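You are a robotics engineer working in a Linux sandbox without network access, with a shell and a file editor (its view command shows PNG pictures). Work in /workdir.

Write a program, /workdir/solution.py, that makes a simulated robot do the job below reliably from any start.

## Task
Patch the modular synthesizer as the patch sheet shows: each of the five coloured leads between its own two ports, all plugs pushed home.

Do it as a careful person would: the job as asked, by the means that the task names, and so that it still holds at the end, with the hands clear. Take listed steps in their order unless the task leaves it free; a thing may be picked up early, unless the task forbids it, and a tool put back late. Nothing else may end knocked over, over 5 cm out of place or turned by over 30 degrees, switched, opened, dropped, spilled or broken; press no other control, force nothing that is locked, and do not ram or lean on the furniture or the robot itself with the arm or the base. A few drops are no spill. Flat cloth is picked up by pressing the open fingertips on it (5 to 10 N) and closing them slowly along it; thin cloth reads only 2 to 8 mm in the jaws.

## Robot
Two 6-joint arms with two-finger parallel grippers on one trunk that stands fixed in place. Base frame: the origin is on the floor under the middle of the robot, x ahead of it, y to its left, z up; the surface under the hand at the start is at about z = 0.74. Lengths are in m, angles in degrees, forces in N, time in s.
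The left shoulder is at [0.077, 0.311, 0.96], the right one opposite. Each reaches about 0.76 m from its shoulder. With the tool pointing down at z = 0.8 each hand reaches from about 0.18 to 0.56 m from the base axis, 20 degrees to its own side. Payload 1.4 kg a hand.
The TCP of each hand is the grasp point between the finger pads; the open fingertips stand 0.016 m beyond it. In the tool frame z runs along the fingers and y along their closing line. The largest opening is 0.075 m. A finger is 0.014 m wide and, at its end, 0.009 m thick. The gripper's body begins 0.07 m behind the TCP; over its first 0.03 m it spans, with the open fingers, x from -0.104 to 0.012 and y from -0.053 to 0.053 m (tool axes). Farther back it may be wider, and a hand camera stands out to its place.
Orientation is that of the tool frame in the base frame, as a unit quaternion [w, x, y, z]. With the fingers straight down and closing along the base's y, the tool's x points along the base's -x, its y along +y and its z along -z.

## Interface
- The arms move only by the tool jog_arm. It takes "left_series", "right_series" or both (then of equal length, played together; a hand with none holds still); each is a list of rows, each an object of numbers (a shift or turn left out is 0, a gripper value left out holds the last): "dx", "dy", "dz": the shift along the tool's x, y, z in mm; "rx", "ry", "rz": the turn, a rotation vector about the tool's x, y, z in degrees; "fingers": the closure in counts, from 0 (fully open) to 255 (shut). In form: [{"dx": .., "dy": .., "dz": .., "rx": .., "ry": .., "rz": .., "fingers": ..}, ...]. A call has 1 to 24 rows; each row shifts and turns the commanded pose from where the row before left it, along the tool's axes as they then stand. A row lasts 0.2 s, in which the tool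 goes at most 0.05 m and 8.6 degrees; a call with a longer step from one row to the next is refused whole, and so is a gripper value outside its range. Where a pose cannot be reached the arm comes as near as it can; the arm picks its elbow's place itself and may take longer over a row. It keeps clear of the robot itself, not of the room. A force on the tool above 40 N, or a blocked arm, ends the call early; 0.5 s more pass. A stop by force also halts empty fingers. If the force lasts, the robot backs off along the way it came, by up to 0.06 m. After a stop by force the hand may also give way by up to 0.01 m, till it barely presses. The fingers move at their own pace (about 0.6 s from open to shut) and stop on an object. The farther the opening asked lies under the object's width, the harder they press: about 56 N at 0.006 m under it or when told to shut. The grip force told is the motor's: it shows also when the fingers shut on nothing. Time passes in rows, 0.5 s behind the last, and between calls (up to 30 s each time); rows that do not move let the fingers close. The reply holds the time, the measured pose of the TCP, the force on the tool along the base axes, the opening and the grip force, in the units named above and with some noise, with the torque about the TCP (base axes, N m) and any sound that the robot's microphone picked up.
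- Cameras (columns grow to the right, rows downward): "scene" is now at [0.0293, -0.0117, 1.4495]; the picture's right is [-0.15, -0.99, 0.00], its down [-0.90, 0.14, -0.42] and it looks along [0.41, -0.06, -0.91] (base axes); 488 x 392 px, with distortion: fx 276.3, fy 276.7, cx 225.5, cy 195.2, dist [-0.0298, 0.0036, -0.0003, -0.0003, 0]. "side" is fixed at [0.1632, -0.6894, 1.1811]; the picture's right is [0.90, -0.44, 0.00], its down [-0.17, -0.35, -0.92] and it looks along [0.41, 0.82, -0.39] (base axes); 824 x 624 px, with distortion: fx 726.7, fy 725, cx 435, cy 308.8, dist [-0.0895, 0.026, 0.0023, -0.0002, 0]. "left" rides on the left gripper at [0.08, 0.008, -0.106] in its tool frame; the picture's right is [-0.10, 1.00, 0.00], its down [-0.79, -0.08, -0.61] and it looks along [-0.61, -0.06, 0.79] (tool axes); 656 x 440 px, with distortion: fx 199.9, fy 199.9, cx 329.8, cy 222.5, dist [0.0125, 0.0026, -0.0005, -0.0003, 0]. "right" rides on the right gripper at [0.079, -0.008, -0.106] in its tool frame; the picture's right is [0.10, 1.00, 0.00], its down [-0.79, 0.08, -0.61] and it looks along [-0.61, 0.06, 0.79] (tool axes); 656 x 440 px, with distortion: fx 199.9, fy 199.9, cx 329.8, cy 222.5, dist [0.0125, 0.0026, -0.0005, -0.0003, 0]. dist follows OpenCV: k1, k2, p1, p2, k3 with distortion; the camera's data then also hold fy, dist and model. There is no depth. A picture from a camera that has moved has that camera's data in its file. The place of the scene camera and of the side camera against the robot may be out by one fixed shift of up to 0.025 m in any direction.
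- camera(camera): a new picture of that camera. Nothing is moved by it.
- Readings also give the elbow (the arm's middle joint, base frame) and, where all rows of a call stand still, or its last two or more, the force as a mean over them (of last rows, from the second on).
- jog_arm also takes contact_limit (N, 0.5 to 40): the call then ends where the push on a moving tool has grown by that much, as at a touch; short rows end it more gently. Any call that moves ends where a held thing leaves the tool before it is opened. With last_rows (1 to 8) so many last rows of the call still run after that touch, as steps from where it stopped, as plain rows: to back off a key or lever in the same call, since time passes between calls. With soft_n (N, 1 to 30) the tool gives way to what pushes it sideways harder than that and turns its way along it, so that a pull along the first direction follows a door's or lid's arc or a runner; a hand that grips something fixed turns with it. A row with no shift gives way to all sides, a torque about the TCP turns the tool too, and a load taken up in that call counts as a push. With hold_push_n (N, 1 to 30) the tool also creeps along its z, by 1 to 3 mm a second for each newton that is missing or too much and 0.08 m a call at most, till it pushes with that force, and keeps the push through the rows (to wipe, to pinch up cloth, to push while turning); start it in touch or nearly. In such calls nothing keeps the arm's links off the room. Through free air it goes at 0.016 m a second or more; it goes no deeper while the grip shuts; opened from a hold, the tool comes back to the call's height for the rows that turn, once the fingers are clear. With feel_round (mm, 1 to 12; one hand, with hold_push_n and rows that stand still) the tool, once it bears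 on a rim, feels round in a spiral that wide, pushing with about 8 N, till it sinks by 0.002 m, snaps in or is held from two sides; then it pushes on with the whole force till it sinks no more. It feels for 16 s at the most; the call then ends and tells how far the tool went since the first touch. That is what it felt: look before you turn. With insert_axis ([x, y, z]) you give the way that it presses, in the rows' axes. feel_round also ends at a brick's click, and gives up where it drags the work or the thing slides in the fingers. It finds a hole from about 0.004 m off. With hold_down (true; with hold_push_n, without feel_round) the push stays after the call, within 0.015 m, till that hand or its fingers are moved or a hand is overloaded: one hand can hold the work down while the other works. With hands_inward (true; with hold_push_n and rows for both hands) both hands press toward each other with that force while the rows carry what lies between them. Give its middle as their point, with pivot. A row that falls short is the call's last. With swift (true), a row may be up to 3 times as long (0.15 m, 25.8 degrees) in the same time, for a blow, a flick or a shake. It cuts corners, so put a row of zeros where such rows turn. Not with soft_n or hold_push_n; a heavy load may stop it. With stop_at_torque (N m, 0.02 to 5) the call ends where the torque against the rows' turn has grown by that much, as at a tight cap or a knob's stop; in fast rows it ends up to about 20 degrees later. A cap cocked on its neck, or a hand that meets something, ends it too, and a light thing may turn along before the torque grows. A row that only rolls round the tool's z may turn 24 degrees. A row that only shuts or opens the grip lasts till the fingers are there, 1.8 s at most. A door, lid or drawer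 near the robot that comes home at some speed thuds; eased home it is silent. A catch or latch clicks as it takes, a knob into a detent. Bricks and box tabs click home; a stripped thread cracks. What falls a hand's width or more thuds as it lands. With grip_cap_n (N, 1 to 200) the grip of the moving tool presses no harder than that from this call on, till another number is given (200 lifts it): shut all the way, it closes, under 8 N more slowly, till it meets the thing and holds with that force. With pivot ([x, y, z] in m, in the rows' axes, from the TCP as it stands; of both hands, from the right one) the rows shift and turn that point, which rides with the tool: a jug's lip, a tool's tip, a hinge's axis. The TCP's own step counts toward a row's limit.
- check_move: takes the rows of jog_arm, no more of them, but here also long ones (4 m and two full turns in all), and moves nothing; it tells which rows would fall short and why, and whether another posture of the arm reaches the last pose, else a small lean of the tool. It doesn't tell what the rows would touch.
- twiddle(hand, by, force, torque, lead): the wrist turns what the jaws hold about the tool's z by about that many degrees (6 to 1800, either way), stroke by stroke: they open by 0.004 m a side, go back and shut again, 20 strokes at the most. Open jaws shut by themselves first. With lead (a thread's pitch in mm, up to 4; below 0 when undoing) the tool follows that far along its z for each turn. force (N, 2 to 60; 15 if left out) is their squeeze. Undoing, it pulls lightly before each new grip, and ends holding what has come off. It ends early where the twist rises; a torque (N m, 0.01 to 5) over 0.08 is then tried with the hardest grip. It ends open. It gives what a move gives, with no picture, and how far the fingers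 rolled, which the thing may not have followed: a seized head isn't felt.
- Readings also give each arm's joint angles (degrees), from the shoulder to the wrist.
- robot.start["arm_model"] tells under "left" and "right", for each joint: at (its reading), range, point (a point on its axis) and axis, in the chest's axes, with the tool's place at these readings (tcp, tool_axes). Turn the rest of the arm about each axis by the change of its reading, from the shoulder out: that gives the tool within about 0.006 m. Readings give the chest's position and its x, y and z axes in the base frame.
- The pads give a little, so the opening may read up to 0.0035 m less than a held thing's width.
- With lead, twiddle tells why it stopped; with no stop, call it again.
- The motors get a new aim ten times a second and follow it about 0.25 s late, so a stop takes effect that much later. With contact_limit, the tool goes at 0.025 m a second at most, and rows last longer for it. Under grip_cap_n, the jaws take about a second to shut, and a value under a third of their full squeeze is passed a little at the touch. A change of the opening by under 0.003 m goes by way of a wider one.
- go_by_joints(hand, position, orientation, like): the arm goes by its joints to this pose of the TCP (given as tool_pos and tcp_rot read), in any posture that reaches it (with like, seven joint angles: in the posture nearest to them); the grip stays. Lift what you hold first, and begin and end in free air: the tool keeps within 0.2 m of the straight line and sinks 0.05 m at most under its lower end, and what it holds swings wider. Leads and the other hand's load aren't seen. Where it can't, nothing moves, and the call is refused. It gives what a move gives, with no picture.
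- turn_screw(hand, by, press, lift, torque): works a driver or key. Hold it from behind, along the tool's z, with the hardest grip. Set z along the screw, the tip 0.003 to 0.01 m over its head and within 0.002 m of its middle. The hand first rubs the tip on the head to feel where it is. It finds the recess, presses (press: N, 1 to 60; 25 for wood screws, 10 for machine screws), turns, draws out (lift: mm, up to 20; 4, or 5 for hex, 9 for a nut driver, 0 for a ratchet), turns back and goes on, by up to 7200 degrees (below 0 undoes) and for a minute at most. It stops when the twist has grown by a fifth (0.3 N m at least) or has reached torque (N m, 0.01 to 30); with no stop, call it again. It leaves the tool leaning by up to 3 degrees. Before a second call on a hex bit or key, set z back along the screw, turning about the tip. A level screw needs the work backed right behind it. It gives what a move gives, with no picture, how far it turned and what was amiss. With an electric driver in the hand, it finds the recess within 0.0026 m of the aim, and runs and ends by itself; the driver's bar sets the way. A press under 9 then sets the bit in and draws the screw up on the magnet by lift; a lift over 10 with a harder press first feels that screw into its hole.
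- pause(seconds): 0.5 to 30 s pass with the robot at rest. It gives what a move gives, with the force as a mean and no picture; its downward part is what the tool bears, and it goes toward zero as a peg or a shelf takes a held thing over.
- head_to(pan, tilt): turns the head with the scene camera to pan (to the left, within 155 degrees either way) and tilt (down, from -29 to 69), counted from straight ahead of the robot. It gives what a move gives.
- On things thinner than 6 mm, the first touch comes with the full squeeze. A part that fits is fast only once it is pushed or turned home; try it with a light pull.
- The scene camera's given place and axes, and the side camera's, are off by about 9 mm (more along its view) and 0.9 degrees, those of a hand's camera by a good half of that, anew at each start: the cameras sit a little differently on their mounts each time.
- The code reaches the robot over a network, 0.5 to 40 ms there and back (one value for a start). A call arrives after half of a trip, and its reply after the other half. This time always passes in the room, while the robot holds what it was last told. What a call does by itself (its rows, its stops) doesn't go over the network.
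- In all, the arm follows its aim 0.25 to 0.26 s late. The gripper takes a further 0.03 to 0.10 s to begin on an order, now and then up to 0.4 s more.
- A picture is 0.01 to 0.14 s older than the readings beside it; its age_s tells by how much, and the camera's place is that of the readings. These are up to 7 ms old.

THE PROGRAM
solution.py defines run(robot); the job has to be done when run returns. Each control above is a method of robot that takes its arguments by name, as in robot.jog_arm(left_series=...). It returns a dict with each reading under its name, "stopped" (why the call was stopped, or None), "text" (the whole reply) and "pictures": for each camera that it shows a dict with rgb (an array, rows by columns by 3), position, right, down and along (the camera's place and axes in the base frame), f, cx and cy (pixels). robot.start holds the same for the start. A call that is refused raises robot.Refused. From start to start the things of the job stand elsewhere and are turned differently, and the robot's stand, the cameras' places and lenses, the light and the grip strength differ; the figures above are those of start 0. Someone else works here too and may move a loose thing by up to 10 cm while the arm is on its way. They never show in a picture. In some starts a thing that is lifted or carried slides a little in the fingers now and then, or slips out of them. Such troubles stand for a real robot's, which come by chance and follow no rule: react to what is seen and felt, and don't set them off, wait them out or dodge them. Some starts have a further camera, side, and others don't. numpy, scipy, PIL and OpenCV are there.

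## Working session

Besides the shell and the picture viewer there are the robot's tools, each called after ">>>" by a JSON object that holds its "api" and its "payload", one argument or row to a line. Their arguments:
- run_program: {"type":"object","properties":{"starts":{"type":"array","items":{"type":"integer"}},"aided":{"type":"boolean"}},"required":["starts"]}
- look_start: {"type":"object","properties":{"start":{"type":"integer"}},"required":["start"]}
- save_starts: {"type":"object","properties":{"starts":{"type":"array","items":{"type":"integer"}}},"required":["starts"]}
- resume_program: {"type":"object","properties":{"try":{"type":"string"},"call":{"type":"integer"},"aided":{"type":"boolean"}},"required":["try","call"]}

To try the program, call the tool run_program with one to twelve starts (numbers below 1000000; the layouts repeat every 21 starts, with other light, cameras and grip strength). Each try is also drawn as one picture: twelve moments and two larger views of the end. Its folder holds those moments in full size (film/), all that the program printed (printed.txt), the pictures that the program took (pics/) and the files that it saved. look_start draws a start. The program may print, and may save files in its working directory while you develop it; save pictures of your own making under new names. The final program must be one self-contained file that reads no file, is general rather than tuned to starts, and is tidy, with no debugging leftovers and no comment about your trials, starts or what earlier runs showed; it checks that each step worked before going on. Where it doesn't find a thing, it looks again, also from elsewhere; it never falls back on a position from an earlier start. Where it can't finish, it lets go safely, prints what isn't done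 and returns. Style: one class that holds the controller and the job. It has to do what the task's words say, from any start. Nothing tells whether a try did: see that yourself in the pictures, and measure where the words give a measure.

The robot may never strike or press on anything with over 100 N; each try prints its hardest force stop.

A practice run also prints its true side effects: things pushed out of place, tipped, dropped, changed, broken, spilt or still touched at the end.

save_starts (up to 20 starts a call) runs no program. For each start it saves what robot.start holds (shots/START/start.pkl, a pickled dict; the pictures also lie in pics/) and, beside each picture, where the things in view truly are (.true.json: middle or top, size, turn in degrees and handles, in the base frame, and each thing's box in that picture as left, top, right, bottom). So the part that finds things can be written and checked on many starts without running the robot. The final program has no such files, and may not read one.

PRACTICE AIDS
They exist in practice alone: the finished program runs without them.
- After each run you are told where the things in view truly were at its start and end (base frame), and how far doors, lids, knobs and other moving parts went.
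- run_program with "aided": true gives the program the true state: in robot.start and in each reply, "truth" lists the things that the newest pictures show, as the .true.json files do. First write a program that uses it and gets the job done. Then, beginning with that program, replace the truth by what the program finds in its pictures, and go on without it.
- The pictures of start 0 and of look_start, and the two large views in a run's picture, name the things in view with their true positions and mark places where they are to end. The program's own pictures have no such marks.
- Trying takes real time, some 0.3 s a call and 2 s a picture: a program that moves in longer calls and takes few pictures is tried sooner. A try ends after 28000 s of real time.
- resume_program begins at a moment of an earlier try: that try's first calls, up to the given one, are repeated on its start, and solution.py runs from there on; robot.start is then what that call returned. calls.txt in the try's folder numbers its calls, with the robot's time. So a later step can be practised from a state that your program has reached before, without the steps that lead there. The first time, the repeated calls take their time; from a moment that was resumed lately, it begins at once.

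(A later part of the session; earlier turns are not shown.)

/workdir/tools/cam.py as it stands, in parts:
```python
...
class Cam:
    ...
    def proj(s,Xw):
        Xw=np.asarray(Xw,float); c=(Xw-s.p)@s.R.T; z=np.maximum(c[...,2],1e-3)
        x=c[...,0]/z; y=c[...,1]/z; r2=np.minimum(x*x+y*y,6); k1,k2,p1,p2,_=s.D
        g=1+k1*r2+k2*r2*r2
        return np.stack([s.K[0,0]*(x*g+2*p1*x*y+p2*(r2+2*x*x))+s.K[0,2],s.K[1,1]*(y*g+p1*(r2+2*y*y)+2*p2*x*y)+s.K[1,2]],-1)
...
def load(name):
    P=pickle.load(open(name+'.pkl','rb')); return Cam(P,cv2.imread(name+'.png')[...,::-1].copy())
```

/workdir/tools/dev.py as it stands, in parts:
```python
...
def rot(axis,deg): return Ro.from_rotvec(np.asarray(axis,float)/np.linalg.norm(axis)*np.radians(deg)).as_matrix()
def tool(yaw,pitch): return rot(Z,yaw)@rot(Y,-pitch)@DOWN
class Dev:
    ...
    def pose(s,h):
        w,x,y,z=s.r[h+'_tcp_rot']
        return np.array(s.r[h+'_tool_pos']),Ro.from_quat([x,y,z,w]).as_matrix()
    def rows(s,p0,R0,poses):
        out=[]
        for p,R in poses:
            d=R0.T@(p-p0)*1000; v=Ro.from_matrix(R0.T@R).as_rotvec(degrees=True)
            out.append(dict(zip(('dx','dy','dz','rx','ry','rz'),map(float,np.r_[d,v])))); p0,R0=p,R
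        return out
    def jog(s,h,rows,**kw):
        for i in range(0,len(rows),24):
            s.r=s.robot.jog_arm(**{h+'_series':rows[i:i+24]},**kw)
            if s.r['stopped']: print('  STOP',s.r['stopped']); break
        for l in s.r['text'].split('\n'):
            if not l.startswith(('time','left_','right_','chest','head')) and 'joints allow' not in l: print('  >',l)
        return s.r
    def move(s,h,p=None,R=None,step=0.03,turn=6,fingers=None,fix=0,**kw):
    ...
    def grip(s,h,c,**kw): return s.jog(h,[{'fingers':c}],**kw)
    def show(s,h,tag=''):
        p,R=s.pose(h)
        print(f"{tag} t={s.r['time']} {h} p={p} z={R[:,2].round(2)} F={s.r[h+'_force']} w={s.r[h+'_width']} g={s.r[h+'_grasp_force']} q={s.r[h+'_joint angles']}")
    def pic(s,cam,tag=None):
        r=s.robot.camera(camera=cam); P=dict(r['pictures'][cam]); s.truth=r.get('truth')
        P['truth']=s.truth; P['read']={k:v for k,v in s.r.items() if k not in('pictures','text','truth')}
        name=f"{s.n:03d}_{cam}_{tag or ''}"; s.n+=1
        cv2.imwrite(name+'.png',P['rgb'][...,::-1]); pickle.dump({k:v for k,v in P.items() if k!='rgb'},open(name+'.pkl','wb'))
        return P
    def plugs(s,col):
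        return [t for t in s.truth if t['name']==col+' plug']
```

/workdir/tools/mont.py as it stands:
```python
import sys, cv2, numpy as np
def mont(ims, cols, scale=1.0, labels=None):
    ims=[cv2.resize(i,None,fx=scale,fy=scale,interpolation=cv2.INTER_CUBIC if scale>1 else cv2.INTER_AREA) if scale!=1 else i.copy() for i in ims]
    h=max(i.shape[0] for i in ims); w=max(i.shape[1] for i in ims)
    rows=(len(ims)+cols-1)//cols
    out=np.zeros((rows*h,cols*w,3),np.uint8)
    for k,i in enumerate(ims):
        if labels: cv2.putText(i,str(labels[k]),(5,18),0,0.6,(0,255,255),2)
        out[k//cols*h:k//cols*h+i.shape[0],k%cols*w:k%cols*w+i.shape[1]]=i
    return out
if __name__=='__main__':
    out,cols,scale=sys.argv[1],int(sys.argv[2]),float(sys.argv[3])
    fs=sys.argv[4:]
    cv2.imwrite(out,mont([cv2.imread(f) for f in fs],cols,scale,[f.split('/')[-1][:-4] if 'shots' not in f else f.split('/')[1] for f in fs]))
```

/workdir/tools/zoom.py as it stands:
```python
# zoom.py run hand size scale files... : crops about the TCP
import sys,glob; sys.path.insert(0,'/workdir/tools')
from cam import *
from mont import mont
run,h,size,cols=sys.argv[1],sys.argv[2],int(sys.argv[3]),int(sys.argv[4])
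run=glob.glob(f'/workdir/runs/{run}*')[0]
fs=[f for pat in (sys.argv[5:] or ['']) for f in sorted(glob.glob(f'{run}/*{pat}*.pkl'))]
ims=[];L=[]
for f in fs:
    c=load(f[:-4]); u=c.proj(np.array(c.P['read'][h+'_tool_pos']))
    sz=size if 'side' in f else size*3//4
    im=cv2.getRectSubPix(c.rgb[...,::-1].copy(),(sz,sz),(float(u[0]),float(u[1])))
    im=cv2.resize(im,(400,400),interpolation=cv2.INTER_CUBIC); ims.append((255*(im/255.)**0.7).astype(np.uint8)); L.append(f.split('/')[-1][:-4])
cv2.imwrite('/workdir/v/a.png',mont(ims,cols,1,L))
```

>>> {"api": "resume_program", "payload": {
  "try": "005_start1",
  "call": 12,
  "aided": true
}}

```text
start 1: the program ran to its end; ended at 32 s after 35 calls; force stops 1, the hardest at 40 N; side effects: ms red lead b is still touched; picture: runs/006_start1/film.png
truly, at the start (base frame, m): red synth lead middle [0.304, -0.059, 0.743]; red plug middle [0.4, -0.043, 0.746], turned -93.0 degrees; red plug middle [0.398, -0.085, 0.746], turned -93.0 degrees; yellow synth lead middle [0.39, 0.304, 0.743]; yellow plug middle [0.488, 0.304, 0.746], turned -103.0 degrees; yellow plug middle [0.479, 0.263, 0.746], turned -103.0 degrees; green synth lead middle [0.453, -0.21, 0.743]; green plug middle [0.551, -0.203, 0.746], turned -98.0 degrees; green plug middle [0.545, -0.245, 0.746], turned -98.0 degrees; blue synth lead middle [0.302, 0.119, 0.743]; blue plug middle [0.395, 0.149, 0.746], turned -84.0 degrees; blue plug middle [0.399, 0.108, 0.746], turned -84.0 degrees; white synth lead middle [0.279, 0.039, 0.743]; white plug middle [0.371, 0.073, 0.746], turned -82.0 degrees; white plug middle [0.377, 0.031, 0.746], turned -82.0 degrees; low block middle [0.305, 0.368, 0.755], turned -94.0 degrees
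truly, at the end (base frame, m): red synth lead middle [0.348, -0.102, 0.742]; red plug middle [0.332, 0.004, 0.746], turned -24.0 degrees; red plug middle [0.471, -0.086, 0.756], turned -87.0 degrees; yellow synth lead middle [0.39, 0.304, 0.743]; yellow plug middle [0.488, 0.304, 0.746], turned -103.0 degrees; yellow plug middle [0.479, 0.263, 0.746], turned -103.0 degrees; green synth lead middle [0.453, -0.21, 0.743]; green plug middle [0.551, -0.203, 0.746], turned -98.0 degrees; green plug middle [0.545, -0.245, 0.746], turned -98.0 degrees; blue synth lead middle [0.302, 0.119, 0.743]; blue plug middle [0.395, 0.149, 0.746], turned -84.0 degrees; blue plug middle [0.399, 0.108, 0.746], turned -84.0 degrees; white synth lead middle [0.28, 0.04, 0.743]; white plug middle [0.371, 0.073, 0.746], turned -82.0 degrees; white plug middle [0.377, 0.032, 0.746], turned -87.0 degrees; modular synthesizer middle [0.558, 0.049, 0.766], turned -86.0 degrees
high t=14.7 right p=[ 0.3623 -0.082   1.1273] z=[ 0.7   0.   -0.72] F=[-0.7, -2.7, -4.7] w=0.0099 g=23.9 q=[45.0, 4.6, 0.0, 72.0, 68.6, 119.3, 34.8]
     [([0.3, -0.088, 0.803], 82.0, 2), ([0.374, -0.086, 1.112], -89.0, 123)]
pre t=21.6 right p=[ 0.4412 -0.0784  0.8135] z=[-0.17  0.   -0.99] F=[-11.8, -5.1, -0.3] w=0.0099 g=24.1 q=[26.0, 67.3, 0.0, 40.8, 80.7, 85.6, 25.6]
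     [([0.33, 0.005, 0.746], -28.0, 90), ([0.44, -0.082, 0.798], -90.0, 70)]
pre2 t=23.2 right p=[ 0.454  -0.0783  0.8004] z=[-0.17  0.01 -0.99] F=[-4.5, -2.9, -0.1] w=0.0099 g=23.5 q=[25.4, 73.7, 0.0, 30.9, 83.9, 85.7, 25.1]
     [([0.33, 0.005, 0.746], -28.0, 90), ([0.452, -0.082, 0.784], -90.0, 70)]
  STOP stopped in row 3 (right hand): the force on the tool passed its limit at 40 N (the readings are from after the stop); the commanded pose is now the measured one
  > right hand out of reach, approached as far as the arm can: row 3 (row 3: joint 4 at its end (1 is at the shoulder); short by 0.004 m and 0.0 degrees)
  > stops so far: 1, the hardest at 40 N
  > stopped in row 3 (right hand): the force on the tool passed its limit at 40 N (the readings are from after the stop); the commanded pose is now the measured one
piv t=24.4 right p=[ 0.4597 -0.077   0.7971] z=[-0.15  0.02 -0.99] F=[-3.2, -1.4, 1.8] w=0.0099 g=24.0 q=[25.5, 75.0, 0.0, 28.7, 83.5, 85.5, 21.7]
     [([0.332, 0.004, 0.746], -24.0, 90), ([0.457, -0.081, 0.781], -87.0, 71)]
  > stops so far: 1, the hardest at 40 N
piv t=25.8 right p=[ 0.4601 -0.0794  0.7985] z=[-0.14 -0.   -0.99] F=[-8.0, -3.0, -0.3] w=0.0099 g=24.2 q=[25.3, 74.1, 0.0, 30.2, 83.1, 86.8, 25.6]
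     [([0.332, 0.004, 0.746], -24.0, 90), ([0.457, -0.083, 0.782], -91.0, 71)]
  > stops so far: 1, the hardest at 40 N
piv t=27.5 right p=[ 0.4601 -0.0806  0.7945] z=[ 0.01 -0.01 -1.  ] F=[-7.2, -1.2, 0.7] w=0.01 g=24.0 q=[26.6, 59.8, 0.0, 57.0, 62.7, 90.8, 26.1]
     [([0.332, 0.004, 0.746], -24.0, 90), ([0.459, -0.084, 0.778], -90.0, 80)]
  > stops so far: 1, the hardest at 40 N
piv t=29.6 right p=[ 0.4629 -0.0817  0.7854] z=[ 0.37 -0.   -0.93] F=[-7.5, 0.1, 3.0] w=0.01 g=24.1 q=[30.0, 43.0, 0.0, 90.8, 27.5, 100.7, 25.7]
     [([0.332, 0.004, 0.746], -24.0, 90), ([0.465, -0.085, 0.767], -87.0, 100)]
  > stops so far: 1, the hardest at 40 N
piv t=31.5 right p=[ 0.4647 -0.083   0.7735] z=[ 0.67 -0.02 -0.75] F=[-12.9, 1.9, 9.0] w=0.01 g=24.1 q=[34.3, 37.2, 0.0, 113.3, -6.3, 113.1, 23.6]
     [([0.332, 0.004, 0.746], -24.0, 90), ([0.471, -0.086, 0.756], -87.0, 122)]
```

```bash
cd /workdir; head -5 runs/006_start1/printed.txt; python3 tools/zoom.py 006 right 200 4 side; python3 tools/mont.py v/b.png 3 0.7 runs/006_start1/*side_lift.png runs/006_start1/*side_high.png runs/006_start1/*side_pre.png; python3 -c "
import cv2,numpy as np
a=cv2.imread('v/a.png')[:800];b=cv2.imread('v/b.png');b=cv2.resize(b,(1600,b.shape[0]*1600//b.shape[1]));cv2.imwrite('v/a.png',np.vstack([a,b]))"
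```

```text
grip t=10.7 right p=[ 0.3932 -0.0789  0.763 ] z=[ 0.26 -0.02 -0.97] F=[0.1, 0.5, -0.6] w=0.01 g=23.9 q=[33.7, 39.5, 0.0, 102.6, 26.2, 99.1, 35.7]
     [([0.4, -0.043, 0.746], -93.0, 90), ([0.398, -0.086, 0.746], -93.0, 90)]
lift t=12.4 right p=[ 0.3885 -0.0813  0.896 ] z=[ 0.25 -0.01 -0.97] F=[-0.5, -1.2, -2.4] w=0.01 g=23.7 q=[33.7, 25.6, 0.0, 91.4, 50.9, 98.4, 33.3]
     [([0.402, -0.039, 0.748], -72.0, 75), ([0.393, -0.088, 0.878], -91.0, 90)]
high t=14.7 right p=[ 0.3623 -0.082   1.1273] z=[ 0.7   0.   -0.72] F=[-0.7, -2.7, -4.7] w=0.0099 g=23.9 q=[45.0, 4.6, 0.0, 72.0, 68.6, 119.3, 34.8]
```

View /workdir/v/a.png

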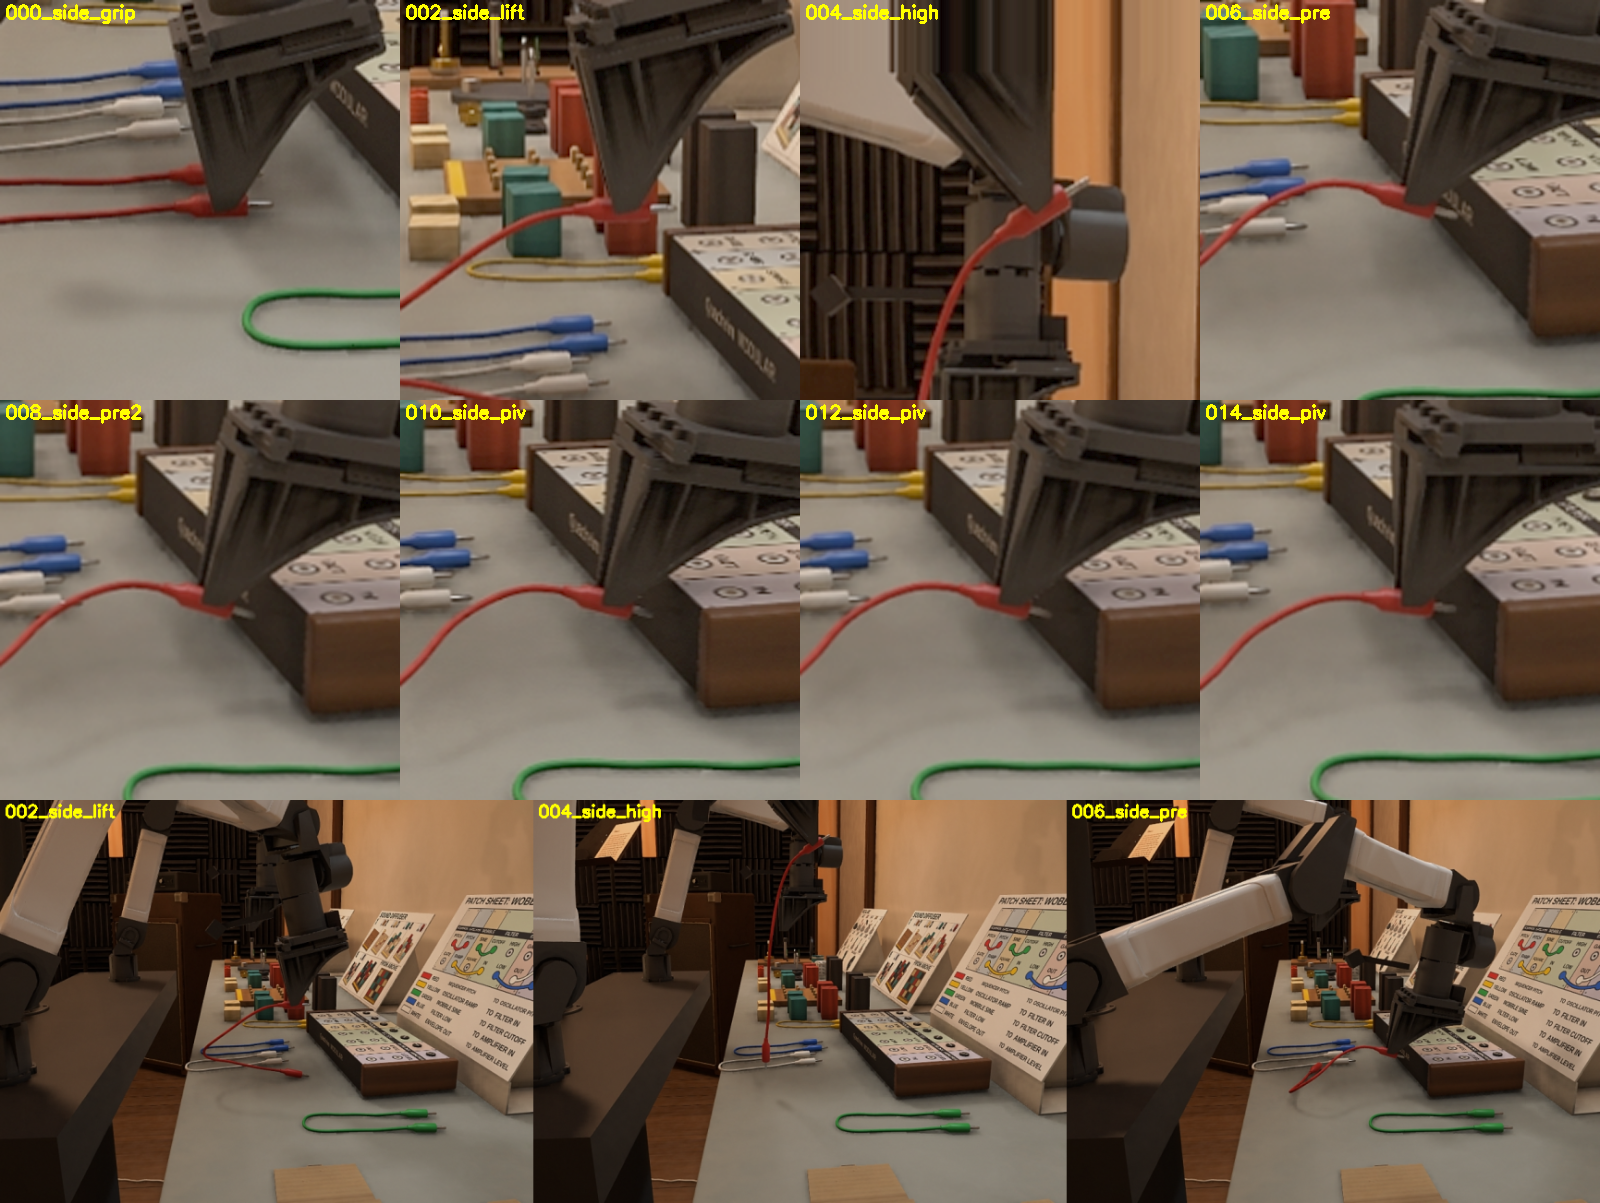

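```bash
cd /workdir
cat > e2.py <<'E'
def run(robot):
    d=Dev(robot); h='right'
    def tp(): return [(t['centre'],t['yaw'],t['tilt']) for t in d.plugs('red')]
    p,R=d.pose(h)
    d.move(h,p+[0,0.007,-0.006]); d.grip(h,255,grip_cap_n=30); d.show(h)
    d.move(h,[0.39,-0.06,0.95],tool(0,20))
    d.move(h,[0.43,0.0,1.19],tool(20,75),step=0.02); d.show(h)
    for i in range(12):
        d.r=robot.pause(seconds=0.5); d.pic('scene','sw') ; print(d.r['time'],tp())
    c=np.array(min(tp(),key=lambda t:t[0][2])[0]); R=tool(-35,45); u=rot(Z,-35)@X
    d.move('left',c-0.06*u+[0,0,0.01],R,fix=1); d.show('left'); d.pic('left','far'); print(tp())
    d.move('left',c-0.03*u+[0,0,0.01],R,fix=1); d.show('left'); d.pic('left','mid'); print(tp())
    d.move('left',c-0.006*u+[0,0,0.008],R,fix=1); d.show('left'); d.pic('left','near'); print(tp())
    d.pic('side'); d.pic('right')
E
cat tools/dev.py e2.py > solution.py
```

```text
(no output)
```

>>> {"api": "resume_program", "payload": {
  "try": "005_start1",
  "call": 12,
  "aided": true
}}

```text
start 1: the program ran to its end; ended at 37 s after 39 calls; force stops 4, the hardest at 51 N; side effects: none; picture: runs/007_start1/film.png
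truly, at the start (base frame, m): red synth lead middle [0.304, -0.059, 0.743]; red plug middle [0.4, -0.043, 0.746], turned -93.0 degrees; red plug middle [0.398, -0.085, 0.746], turned -93.0 degrees; yellow synth lead middle [0.39, 0.304, 0.743]; yellow plug middle [0.488, 0.304, 0.746], turned -103.0 degrees; yellow plug middle [0.479, 0.263, 0.746], turned -103.0 degrees; green synth lead middle [0.453, -0.21, 0.743]; green plug middle [0.551, -0.203, 0.746], turned -98.0 degrees; green plug middle [0.545, -0.245, 0.746], turned -98.0 degrees; blue synth lead middle [0.302, 0.119, 0.743]; blue plug middle [0.395, 0.149, 0.746], turned -84.0 degrees; blue plug middle [0.399, 0.108, 0.746], turned -84.0 degrees; white synth lead middle [0.279, 0.039, 0.743]; white plug middle [0.371, 0.073, 0.746], turned -82.0 degrees; white plug middle [0.377, 0.031, 0.746], turned -82.0 degrees; low block middle [0.305, 0.368, 0.755], turned -94.0 degrees
truly, at the end (base frame, m): red synth lead middle [0.305, -0.067, 0.743]; red plug middle [0.4, -0.043, 0.746], turned -91.0 degrees; red plug middle [0.401, -0.089, 0.746], turned -89.0 degrees; yellow synth lead middle [0.39, 0.304, 0.743]; yellow plug middle [0.488, 0.304, 0.746], turned -103.0 degrees; yellow plug middle [0.479, 0.263, 0.746], turned -103.0 degrees; green synth lead middle [0.453, -0.21, 0.743]; green plug middle [0.551, -0.203, 0.746], turned -98.0 degrees; green plug middle [0.545, -0.245, 0.746], turned -98.0 degrees; blue synth lead middle [0.302, 0.119, 0.743]; blue plug middle [0.395, 0.149, 0.746], turned -84.0 degrees; blue plug middle [0.399, 0.108, 0.746], turned -84.0 degrees; white synth lead middle [0.281, 0.037, 0.743]; white plug middle [0.372, 0.071, 0.746], turned -82.0 degrees; white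 plug middle [0.381, 0.022, 0.746], turned -88.0 degrees; modular synthesizer middle [0.556, 0.048, 0.766], turned -86.0 degrees
90), ([0.401, -0.089, 0.746], -89.0, 90)]
26.1 [([0.4, -0.043, 0.746], -91.0, 90), ([0.401, -0.089, 0.746], -89.0, 90)]
27.1 [([0.4, -0.043, 0.746], -91.0, 90), ([0.401, -0.089, 0.746], -89.0, 90)]
28.2 [([0.4, -0.043, 0.746], -91.0, 90), ([0.401, -0.089, 0.746], -89.0, 90)]
  STOP stopped in row 15 (left hand): the force on the tool passed its limit at 40 N (the readings are from after the stop); the commanded pose is now the measured one
  > stops so far: 1, the hardest at 40 N
  > stopped in row 15 (left hand): the force on the tool passed its limit at 40 N (the readings are from after the stop); the commanded pose is now the measured one
  > stops so far: 1, the hardest at 40 N
 t=32.7 left p=[0.3503 0.006  0.7644] z=[ 0.59 -0.36 -0.72] F=[-7.9, 12.0, 17.9] w=0.0745 g=0.0 q=[49.3, 30.9, 0.0, 132.1, -25.2, 102.5, 10.5]
[([0.4, -0.043, 0.746], -91.0, 90), ([0.401, -0.089, 0.746], -89.0, 90)]
  STOP stopped in row 2 (left hand): the force on the tool passed its limit at 46 N (the readings are from after the stop); the commanded pose is now the measured one
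  > stops so far: 2, the hardest at 46 N
  > stopped in row 2 (left hand): the force on the tool passed its limit at 46 N (the readings are from after the stop); the commanded pose is now the measured one
  > stops so far: 2, the hardest at 46 N
 t=34.6 left p=[ 0.3591 -0.0017  0.7639] z=[ 0.56 -0.35 -0.75] F=[-17.0, 15.0, 24.4] w=0.075 g=0.0 q=[48.6, 32.4, 0.0, 127.2, -19.9, 101.2, 9.7]
[([0.4, -0.043, 0.746], -91.0, 90), ([0.401, -0.089, 0.746], -89.0, 90)]
  STOP stopped in row 2 (left hand): the force on the tool passed its limit at 51 N (the readings are from after the stop); the commanded pose is now the measured one
  > stops so far: 3, the hardest at 51 N
  > stopped in row 2 (left hand): the force on the tool passed its limit at 51 N (the readings are from after the stop); the commanded pose is now the measured one
  STOP stopped in row 2 (left hand): the force on the tool passed its limit at 40 N (the readings are from after the stop); the commanded pose is now the measured one
  > stops so far: 4, the hardest at 51 N
  > stopped in row 2 (left hand): the force on the tool passed its limit at 40 N (the readings are from after the stop); the commanded pose is now the measured one
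 t=36.4 left p=[ 0.36   -0.0024  0.765 ] z=[ 0.54 -0.33 -0.77] F=[-0.3, -1.4, -1.0] w=0.0751 g=0.1 q=[48.4, 32.6, 0.0, 124.7, -15.3, 100.6, 9.4]
[([0.4, -0.043, 0.746], -91.0, 90), ([0.401, -0.089, 0.746], -89.0, 90)]
```

```bash
cd /workdir; head -3 runs/007_start1/printed.txt; cat runs/007_start1/calls.txt | sed -n 11,18p; python3 - <<'E'
import sys; sys.path.insert(0,'tools')
from cam import *
from mont import mont
ims=[]
for n in('005_start1/004_side_touch','006_start1/000_side_grip','006_start1/002_side_lift'):
    c=load('runs/'+n); u=c.proj(np.array(c.P['read']['right_tool_pos'])+[0,0,-0.012])
    im=cv2.getRectSubPix(c.rgb[...,::-1].copy(),(80,80),(float(u[0]),float(u[1]))); ims.append((255*(cv2.resize(im,(480,480),interpolation=cv2.INTER_CUBIC)/255.)**0.6).astype(np.uint8))
for n in('005_start1/005_right_touch','006_start1/001_right_grip','006_start1/003_right_lift'):
    c=load('runs/'+n); im=c.rgb[160:240,283:363,::-1]; ims.append((255*(cv2.resize(im,(480,480),interpolation=cv2.INTER_CUBIC)/255.)**0.6).astype(np.uint8))
cv2.imwrite('v/a.png',mont(ims,3))
E
```

```text
 t=10.1 right p=[ 0.3944 -0.0793  0.7611] z=[ 0.26 -0.02 -0.97] F=[-3.5, -2.9, 0.8] w=0.01 g=29.5 q=[33.6, 39.7, 0.0, 102.7, 25.7, 99.1, 35.8]
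  STOP stopped in row 7 (right hand): the held thing left the tool; the commanded pose is now the measured one
  > heard: thud
11 7.7 s camera
12 7.8 s camera
13 8.6 s jog_arm
14 10.1 s jog_arm
15 12.3 s jog_arm
16 15.6 s jog_arm
17 16.6 s pause
18 16.6 s camera
```

View /workdir/v/a.png

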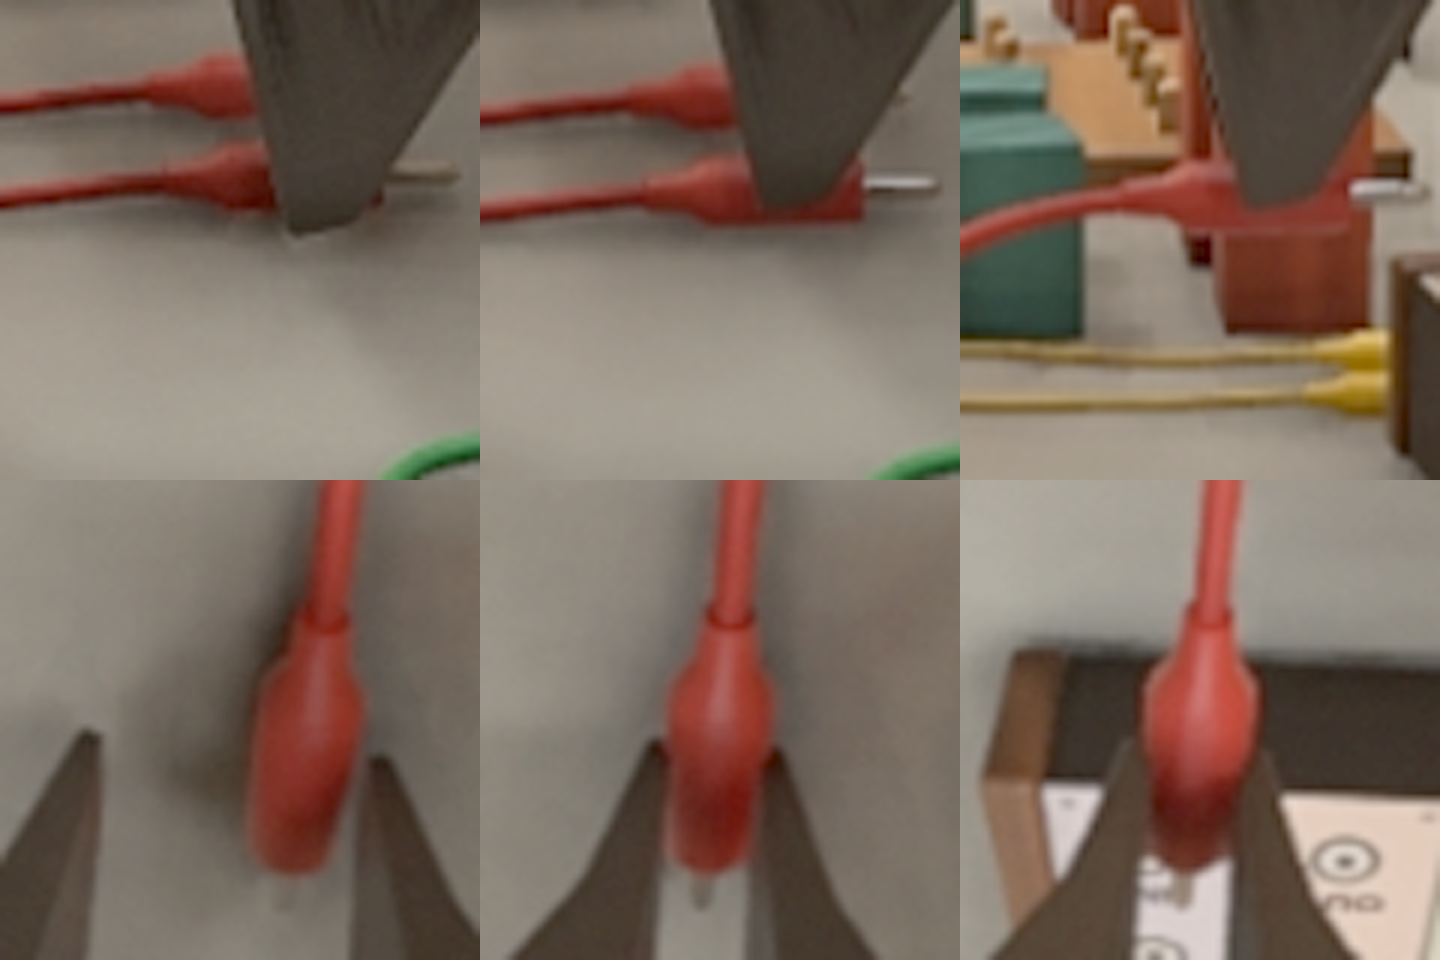

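```bash
cd /workdir; cat > e2.py <<'E'
def run(robot):
    d=Dev(robot); h='right'
    def tp(): return [(t['centre'],t['yaw'],t['tilt']) for t in d.plugs('red')]
    p,R=d.pose(h)
    d.move(h,p+[0,0.007,0.0])
    for i in range(7):
        d.jog(h,d.rows(p,R,[(p-0.002*Z,R)])); print(d.r['right_tool_pos'],d.r['right_force'])
    d.jog(h,d.rows(p,R,[(p+0.003*Z,R)]))
    d.grip(h,255,grip_cap_n=30); d.show(h); d.pic('side','grip')
    if d.move(h,[0.39,-0.06,0.95],tool(0,20))['stopped']: return
    if d.move(h,[0.43,0.0,1.19],tool(20,75),step=0.02)['stopped']: return
    for i in range(8):
        d.pic('scene','sw') ; print(d.r['time'],tp()[-1:],tp()[:1]); d.r=robot.pause(seconds=0.5)
    c=np.array(min(tp(),key=lambda t:t[0][2])[0]); R=tool(-35,45); u=rot(Z,-35)@X
    if c[2]<0.82: return
    d.move('left',c-0.06*u+[0,0,0.01],R,fix=1); d.pic('left','far'); print(tp())
    d.move('left',c-0.03*u+[0,0,0.01],R,fix=1); d.pic('left','mid'); print(tp())
    d.move('left',c-0.006*u+[0,0,0.008],R,fix=1); d.show('left'); d.pic('left','near'); print(tp())
    d.pic('side'); d.pic('right')
E
cat tools/dev.py e2.py > solution.py
```

```text
(no output)
```

>>> {"api": "resume_program", "payload": {
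  "try": "005_start1",
  "call": 12,
  "aided": true
}}

```text
start 1: the program ran to its end; ended at 37 s after 40 calls; force stops 0; side effects: ms red lead b is still touched; picture: runs/008_start1/film.png
truly, at the start (base frame, m): red synth lead middle [0.304, -0.059, 0.743]; red plug middle [0.4, -0.043, 0.746], turned -93.0 degrees; red plug middle [0.398, -0.085, 0.746], turned -93.0 degrees; yellow synth lead middle [0.39, 0.304, 0.743]; yellow plug middle [0.488, 0.304, 0.746], turned -103.0 degrees; yellow plug middle [0.479, 0.263, 0.746], turned -103.0 degrees; green synth lead middle [0.453, -0.21, 0.743]; green plug middle [0.551, -0.203, 0.746], turned -98.0 degrees; green plug middle [0.545, -0.245, 0.746], turned -98.0 degrees; blue synth lead middle [0.302, 0.119, 0.743]; blue plug middle [0.395, 0.149, 0.746], turned -84.0 degrees; blue plug middle [0.399, 0.108, 0.746], turned -84.0 degrees; white synth lead middle [0.279, 0.039, 0.743]; white plug middle [0.371, 0.073, 0.746], turned -82.0 degrees; white plug middle [0.377, 0.031, 0.746], turned -82.0 degrees; low block middle [0.305, 0.368, 0.755], turned -94.0 degrees
truly, at the end (base frame, m): red synth lead middle [0.419, -0.021, 1.015]; red plug middle [0.414, -0.005, 0.85], turned 103.0 degrees; red plug middle [0.442, 0.0, 1.175], turned -69.0 degrees; yellow synth lead middle [0.39, 0.304, 0.743]; yellow plug middle [0.488, 0.304, 0.746], turned -103.0 degrees; yellow plug middle [0.479, 0.263, 0.746], turned -103.0 degrees; green synth lead middle [0.453, -0.21, 0.743]; green plug middle [0.551, -0.203, 0.746], turned -98.0 degrees; green plug middle [0.545, -0.245, 0.746], turned -98.0 degrees; blue synth lead middle [0.302, 0.119, 0.743]; blue plug middle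 [0.395, 0.149, 0.746], turned -84.0 degrees; blue plug middle [0.399, 0.108, 0.746], turned -84.0 degrees; white synth lead middle [0.279, 0.039, 0.743]; white plug middle [0.371, 0.073, 0.746], turned -82.0 degrees; white plug middle [0.377, 0.031, 0.746], turned -82.0 degrees; modular synthesizer middle [0.556, 0.048, 0.766], turned -86.0 degrees
[0.3921, -0.0798, 0.765] [-1.8, -0.9, -0.2]
[0.3922, -0.0797, 0.7639] [-1.0, -2.2, 1.8]
[0.392, -0.0796, 0.7624] [-0.6, -0.2, 1.2]
[0.3923, -0.0793, 0.7606] [-1.1, -1.0, 0.5]
[0.393, -0.0793, 0.7593] [-1.0, -0.8, 1.7]
[0.393, -0.0792, 0.7593] [-0.4, -0.5, 2.4]
[0.3929, -0.0791, 0.7591] [-0.6, -0.2, 3.7]
 t=15.9 right p=[ 0.3959 -0.0785  0.7594] z=[ 0.26 -0.02 -0.97] F=[-1.7, 0.3, 2.2] w=0.0102 g=28.8 q=[33.5, 40.0, 0.0, 102.7, 25.1, 99.0, 35.7]
21.3 [([0.442, 0.0, 1.176], -69.0, 149)] [([0.431, -0.006, 0.85], 103.0, 7)]
22.3 [([0.442, 0.0, 1.176], -69.0, 149)] [([0.427, -0.005, 0.85], 101.0, 7)]
23.4 [([0.442, 0.0, 1.176], -69.0, 149)] [([0.419, -0.005, 0.85], 102.0, 5)]
24.4 [([0.442, 0.0, 1.175], -69.0, 149)] [([0.415, -0.005, 0.85], 103.0, 4)]
25.5 [([0.442, 0.0, 1.175], -69.0, 149)] [([0.415, -0.005, 0.85], 103.0, 4)]
26.5 [([0.442, 0.0, 1.175], -69.0, 149)] [([0.415, -0.005, 0.85], 103.0, 4)]
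27.6 [([0.442, 0.0, 1.175], -69.0, 149)] [([0.415, -0.005, 0.85], 103.0, 4)]
28.6 [([0.442, 0.0, 1.175], -69.0, 149)] [([0.415, -0.005, 0.85], 103.0, 4)]
[([0.414, -0.005, 0.85], 103.0, 4), ([0.442, 0.0, 1.175], -69.0, 149)]
[([0.414, -0.005, 0.85], 103.0, 4), ([0.442, 0.0, 1.175], -69.0, 149)]
 t=36.5 left p=[ 0.4101 -0.0019  0.8582] z=[ 0.58 -0.4  -0.71] F=[-2.7, 0.9, 0.2] w=0.075 g=0.1 q=[42.2, 21.8, 0.0, 117.2, -3.9, 95.2, 5.1]
[([0.414, -0.005, 0.85], 103.0, 4), ([0.442, 0.0, 1.175], -69.0, 149)]
```

```bash
cd /workdir; ls runs/008_start1/*.png | xargs -n1 basename | tr '\n' ' '; python3 - <<'E'
import sys; sys.path.insert(0,'tools')
from cam import *
from mont import mont
import glob
g=lambda p: cv2.imread(glob.glob('runs/008_start1/'+p)[0])
cv2.imwrite('v/a.png',mont([g('*far.png'),g('*near.png'),cv2.resize(g('012*png'),(581,440)),g('013*png')],2))
E
```

```text
000_side_grip.png 001_scene_sw.png 002_scene_sw.png 003_scene_sw.png 004_scene_sw.png 005_scene_sw.png 006_scene_sw.png 007_scene_sw.png 008_scene_sw.png 009_left_far.png 010_left_mid.png 011_left_near.png 012_side_.png 013_right_.png film.png 
```

View /workdir/v/a.png

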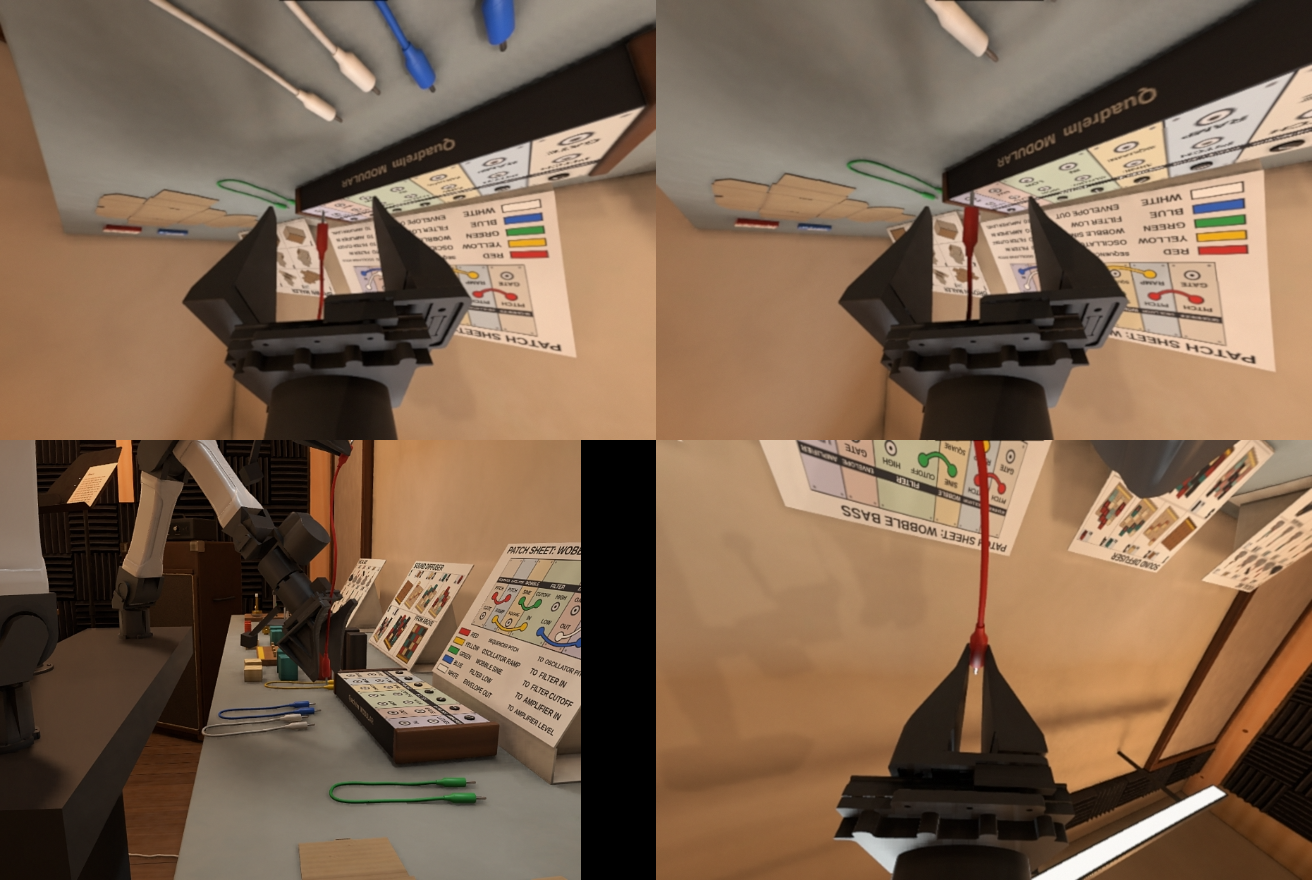

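```bash
cd /workdir; cat >> tools/dev.py <<'E'
    def both(s,pl,Rl,pr,Rr,step=0.02,turn=5):
        S={}; n=1
        for h,p,R in(('left',pl,Rl),('right',pr,Rr)):
            p0,R0=s.pose(h); v=Ro.from_matrix(R@R0.T).as_rotvec(); S[h]=(p0,R0,np.array(p),v)
            n=int(max(n,np.ceil(np.linalg.norm(p-p0)/step),np.ceil(np.degrees(np.linalg.norm(v))/turn)))
        n=min(n,24)
        s.r=s.robot.jog_arm(**{h+'_series':s.rows(p0,R0,[(p0+(p-p0)*t,Ro.from_rotvec(v*t).as_matrix()@R0) for t in np.arange(1,n+1)/n]) for h,(p0,R0,p,v) in S.items()})
        if s.r['stopped']: print('  STOP',s.r['stopped'])
        return s.r
E
cat > e2.py <<'E'
def run(robot):
    d=Dev(robot); h='left'
    def tp(): return [(t['centre'],t['yaw'],t['tilt']) for t in d.plugs('red')]
    p,R=d.pose(h)
    d.move(h,p+[0,0,0.008]); d.pic(h,'pre'); d.grip(h,255,grip_cap_n=200); d.show(h); d.pic(h,'grip'); print(tp()); d.pic('side','grip')
    if d.both([0.44,0.08,0.87],tool(-25,45),[0.40,-0.08,1.0],tool(20,50))['stopped']: return
    if d.both([0.535,0.146,0.845],tool(-20,45),[0.44,-0.03,0.93],tool(40,30))['stopped']: return
    d.move(h,[0.535,0.146,0.835],tool(-20,45))
    d.show(h); d.pic(h,'over'); print(tp()); d.pic('side','over'); d.pic('right','over'); d.pic('scene','over')
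E
cat tools/dev.py e2.py > solution.py; tail -1 runs/008_start1/calls.txt
```

```text
52 36.6 s camera
```

>>> {"api": "resume_program", "payload": {
  "try": "008_start1",
  "call": 52,
  "aided": true
}}

```text
start 1: the program ran to its end; ended at 44 s after 12 calls; force stops 0; side effects: ms red lead a is still touched; ms red lead b is still touched; ms red lead is still touched; picture: runs/009_start1/film.png
truly, at the start (base frame, m): red synth lead middle [0.304, -0.059, 0.743]; red plug middle [0.4, -0.043, 0.746], turned -93.0 degrees; red plug middle [0.398, -0.085, 0.746], turned -93.0 degrees; yellow synth lead middle [0.39, 0.304, 0.743]; yellow plug middle [0.488, 0.304, 0.746], turned -103.0 degrees; yellow plug middle [0.479, 0.263, 0.746], turned -103.0 degrees; green synth lead middle [0.453, -0.21, 0.743]; green plug middle [0.551, -0.203, 0.746], turned -98.0 degrees; green plug middle [0.545, -0.245, 0.746], turned -98.0 degrees; blue synth lead middle [0.302, 0.119, 0.743]; blue plug middle [0.395, 0.149, 0.746], turned -84.0 degrees; blue plug middle [0.399, 0.108, 0.746], turned -84.0 degrees; white synth lead middle [0.279, 0.039, 0.743]; white plug middle [0.371, 0.073, 0.746], turned -82.0 degrees; white plug middle [0.377, 0.031, 0.746], turned -82.0 degrees; low block middle [0.305, 0.368, 0.755], turned -94.0 degrees
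truly, at the end (base frame, m): red synth lead middle [0.513, 0.08, 0.915]; red plug middle [0.533, 0.139, 0.82], turned 133.0 degrees; red plug middle [0.466, -0.008, 0.931], turned -50.0 degrees; yellow synth lead middle [0.39, 0.304, 0.743]; yellow plug middle [0.488, 0.304, 0.746], turned -103.0 degrees; yellow plug middle [0.479, 0.263, 0.746], turned -103.0 degrees; green synth lead middle [0.453, -0.21, 0.743]; green plug middle [0.551, -0.203, 0.746], turned -98.0 degrees; green plug middle [0.545, -0.245, 0.746], turned -98.0 degrees; blue synth lead middle [0.302, 0.119, 0.743]; blue plug middle [0.395, 0.149, 0.746], turned -84.0 degrees; blue plug middle [0.399, 0.108, 0.746], turned -84.0 degrees; white synth lead middle [0.279, 0.039, 0.743]; white plug middle [0.371, 0.073, 0.746], turned -82.0 degrees; white plug middle [0.377, 0.031, 0.746], turned -82.0 degrees; modular synthesizer middle [0.556, 0.048, 0.766], turned -86.0 degrees
 t=38.8 left p=[ 0.4103 -0.0012  0.8616] z=[ 0.57 -0.4  -0.72] F=[0.4, -0.1, 0.2] w=0.0105 g=50.0 q=[42.0, 21.6, 0.0, 116.1, -1.8, 94.8, 4.9]
[([0.416, 0.002, 0.847], 120.0, 2), ([0.442, 0.001, 1.173], -69.0, 149)]
 t=44.1 left p=[0.5281 0.1401 0.8326] z=[ 0.64 -0.26 -0.72] F=[-5.3, -4.0, 0.2] w=0.0105 g=50.2 q=[18.1, 31.3, 0.0, 108.6, -3.6, 87.1, -2.9]
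[([0.533, 0.138, 0.82], 133.0, 3), ([0.466, -0.008, 0.931], -50.0, 113)]
```

```bash
cd /workdir; python3 - <<'E'
import sys; sys.path.insert(0,'tools')
from cam import *
from mont import mont
import glob
g=lambda p: cv2.imread(glob.glob('runs/009_start1/'+p)[0])
z=lambda i,x,y,w: cv2.resize(i[y-w*2//3:y+w*2//3,x-w:x+w],(656,440),interpolation=cv2.INTER_CUBIC)
cv2.imwrite('v/a.png',mont([z(g('*left_grip.png'),318,215,75),z(g('*side_grip.png'),455,290,100),g('*left_over.png'),z(g('*left_over.png'),318,205,75),z(g('*side_over.png'),480,220,250),g('*right_over.png')],3))
E
```

```text
(no output)
```

View /workdir/v/a.png

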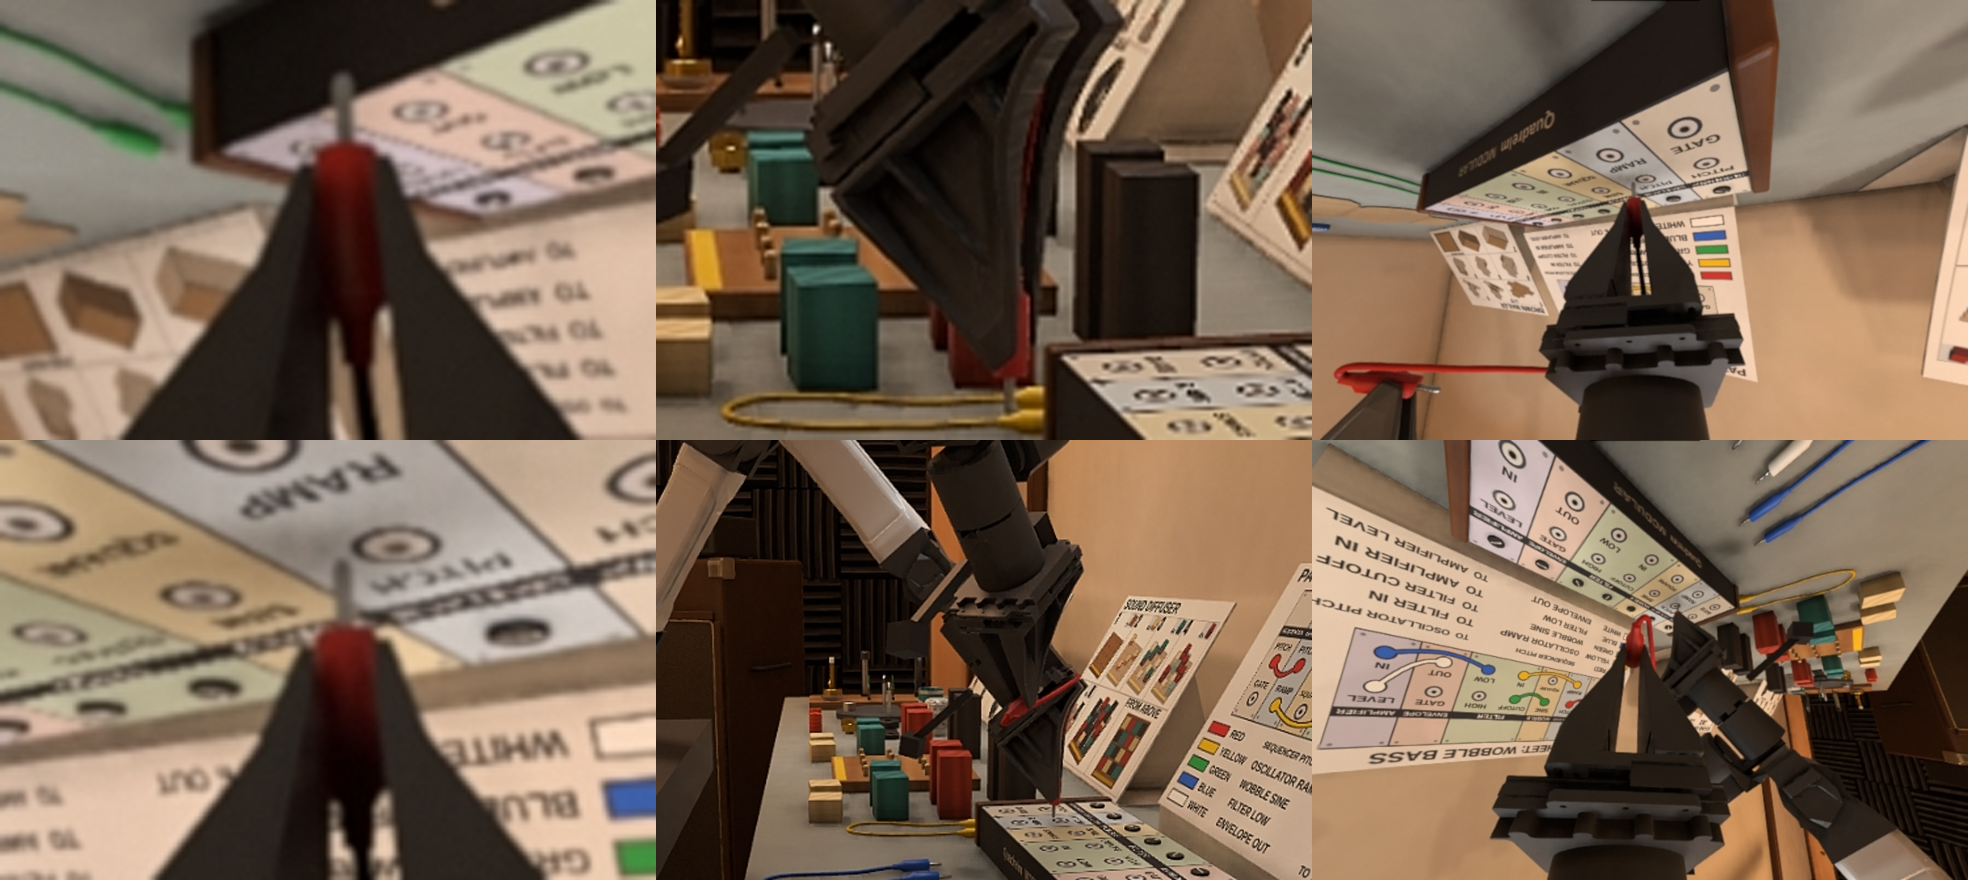

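```bash
cd /workdir; cat > e2.py <<'E'
def run(robot):
    d=Dev(robot); h='left'
    def tp(): return [(t['centre'],t['yaw'],t['tilt']) for t in d.plugs('red')]
    p,R=d.pose('right'); d.move('right',p+[0.0,0.02,-0.02])
    for i in range(4):
        d.pic('scene'); c=np.array(min(tp(),key=lambda t:t[0][2])[0]); print(c)
        e=np.array([0.5413,0.1432,0.815])-c
        if np.abs(e).max()<0.0015: break
        p,R=d.pose(h); d.move(h,p+e)
    d.pic(h,'aim'); d.show(h)
    p,R=d.pose(h)
    d.jog(h,[{}],hold_push_n=15,feel_round=4,insert_axis=(R.T@-Z).tolist())
    d.show(h); d.pic(h,'in'); d.pic('side','in'); print(tp())
E
cat tools/dev.py e2.py > solution.py; tail -1 runs/009_start1/calls.txt
```

```text
64 44.3 s camera
```

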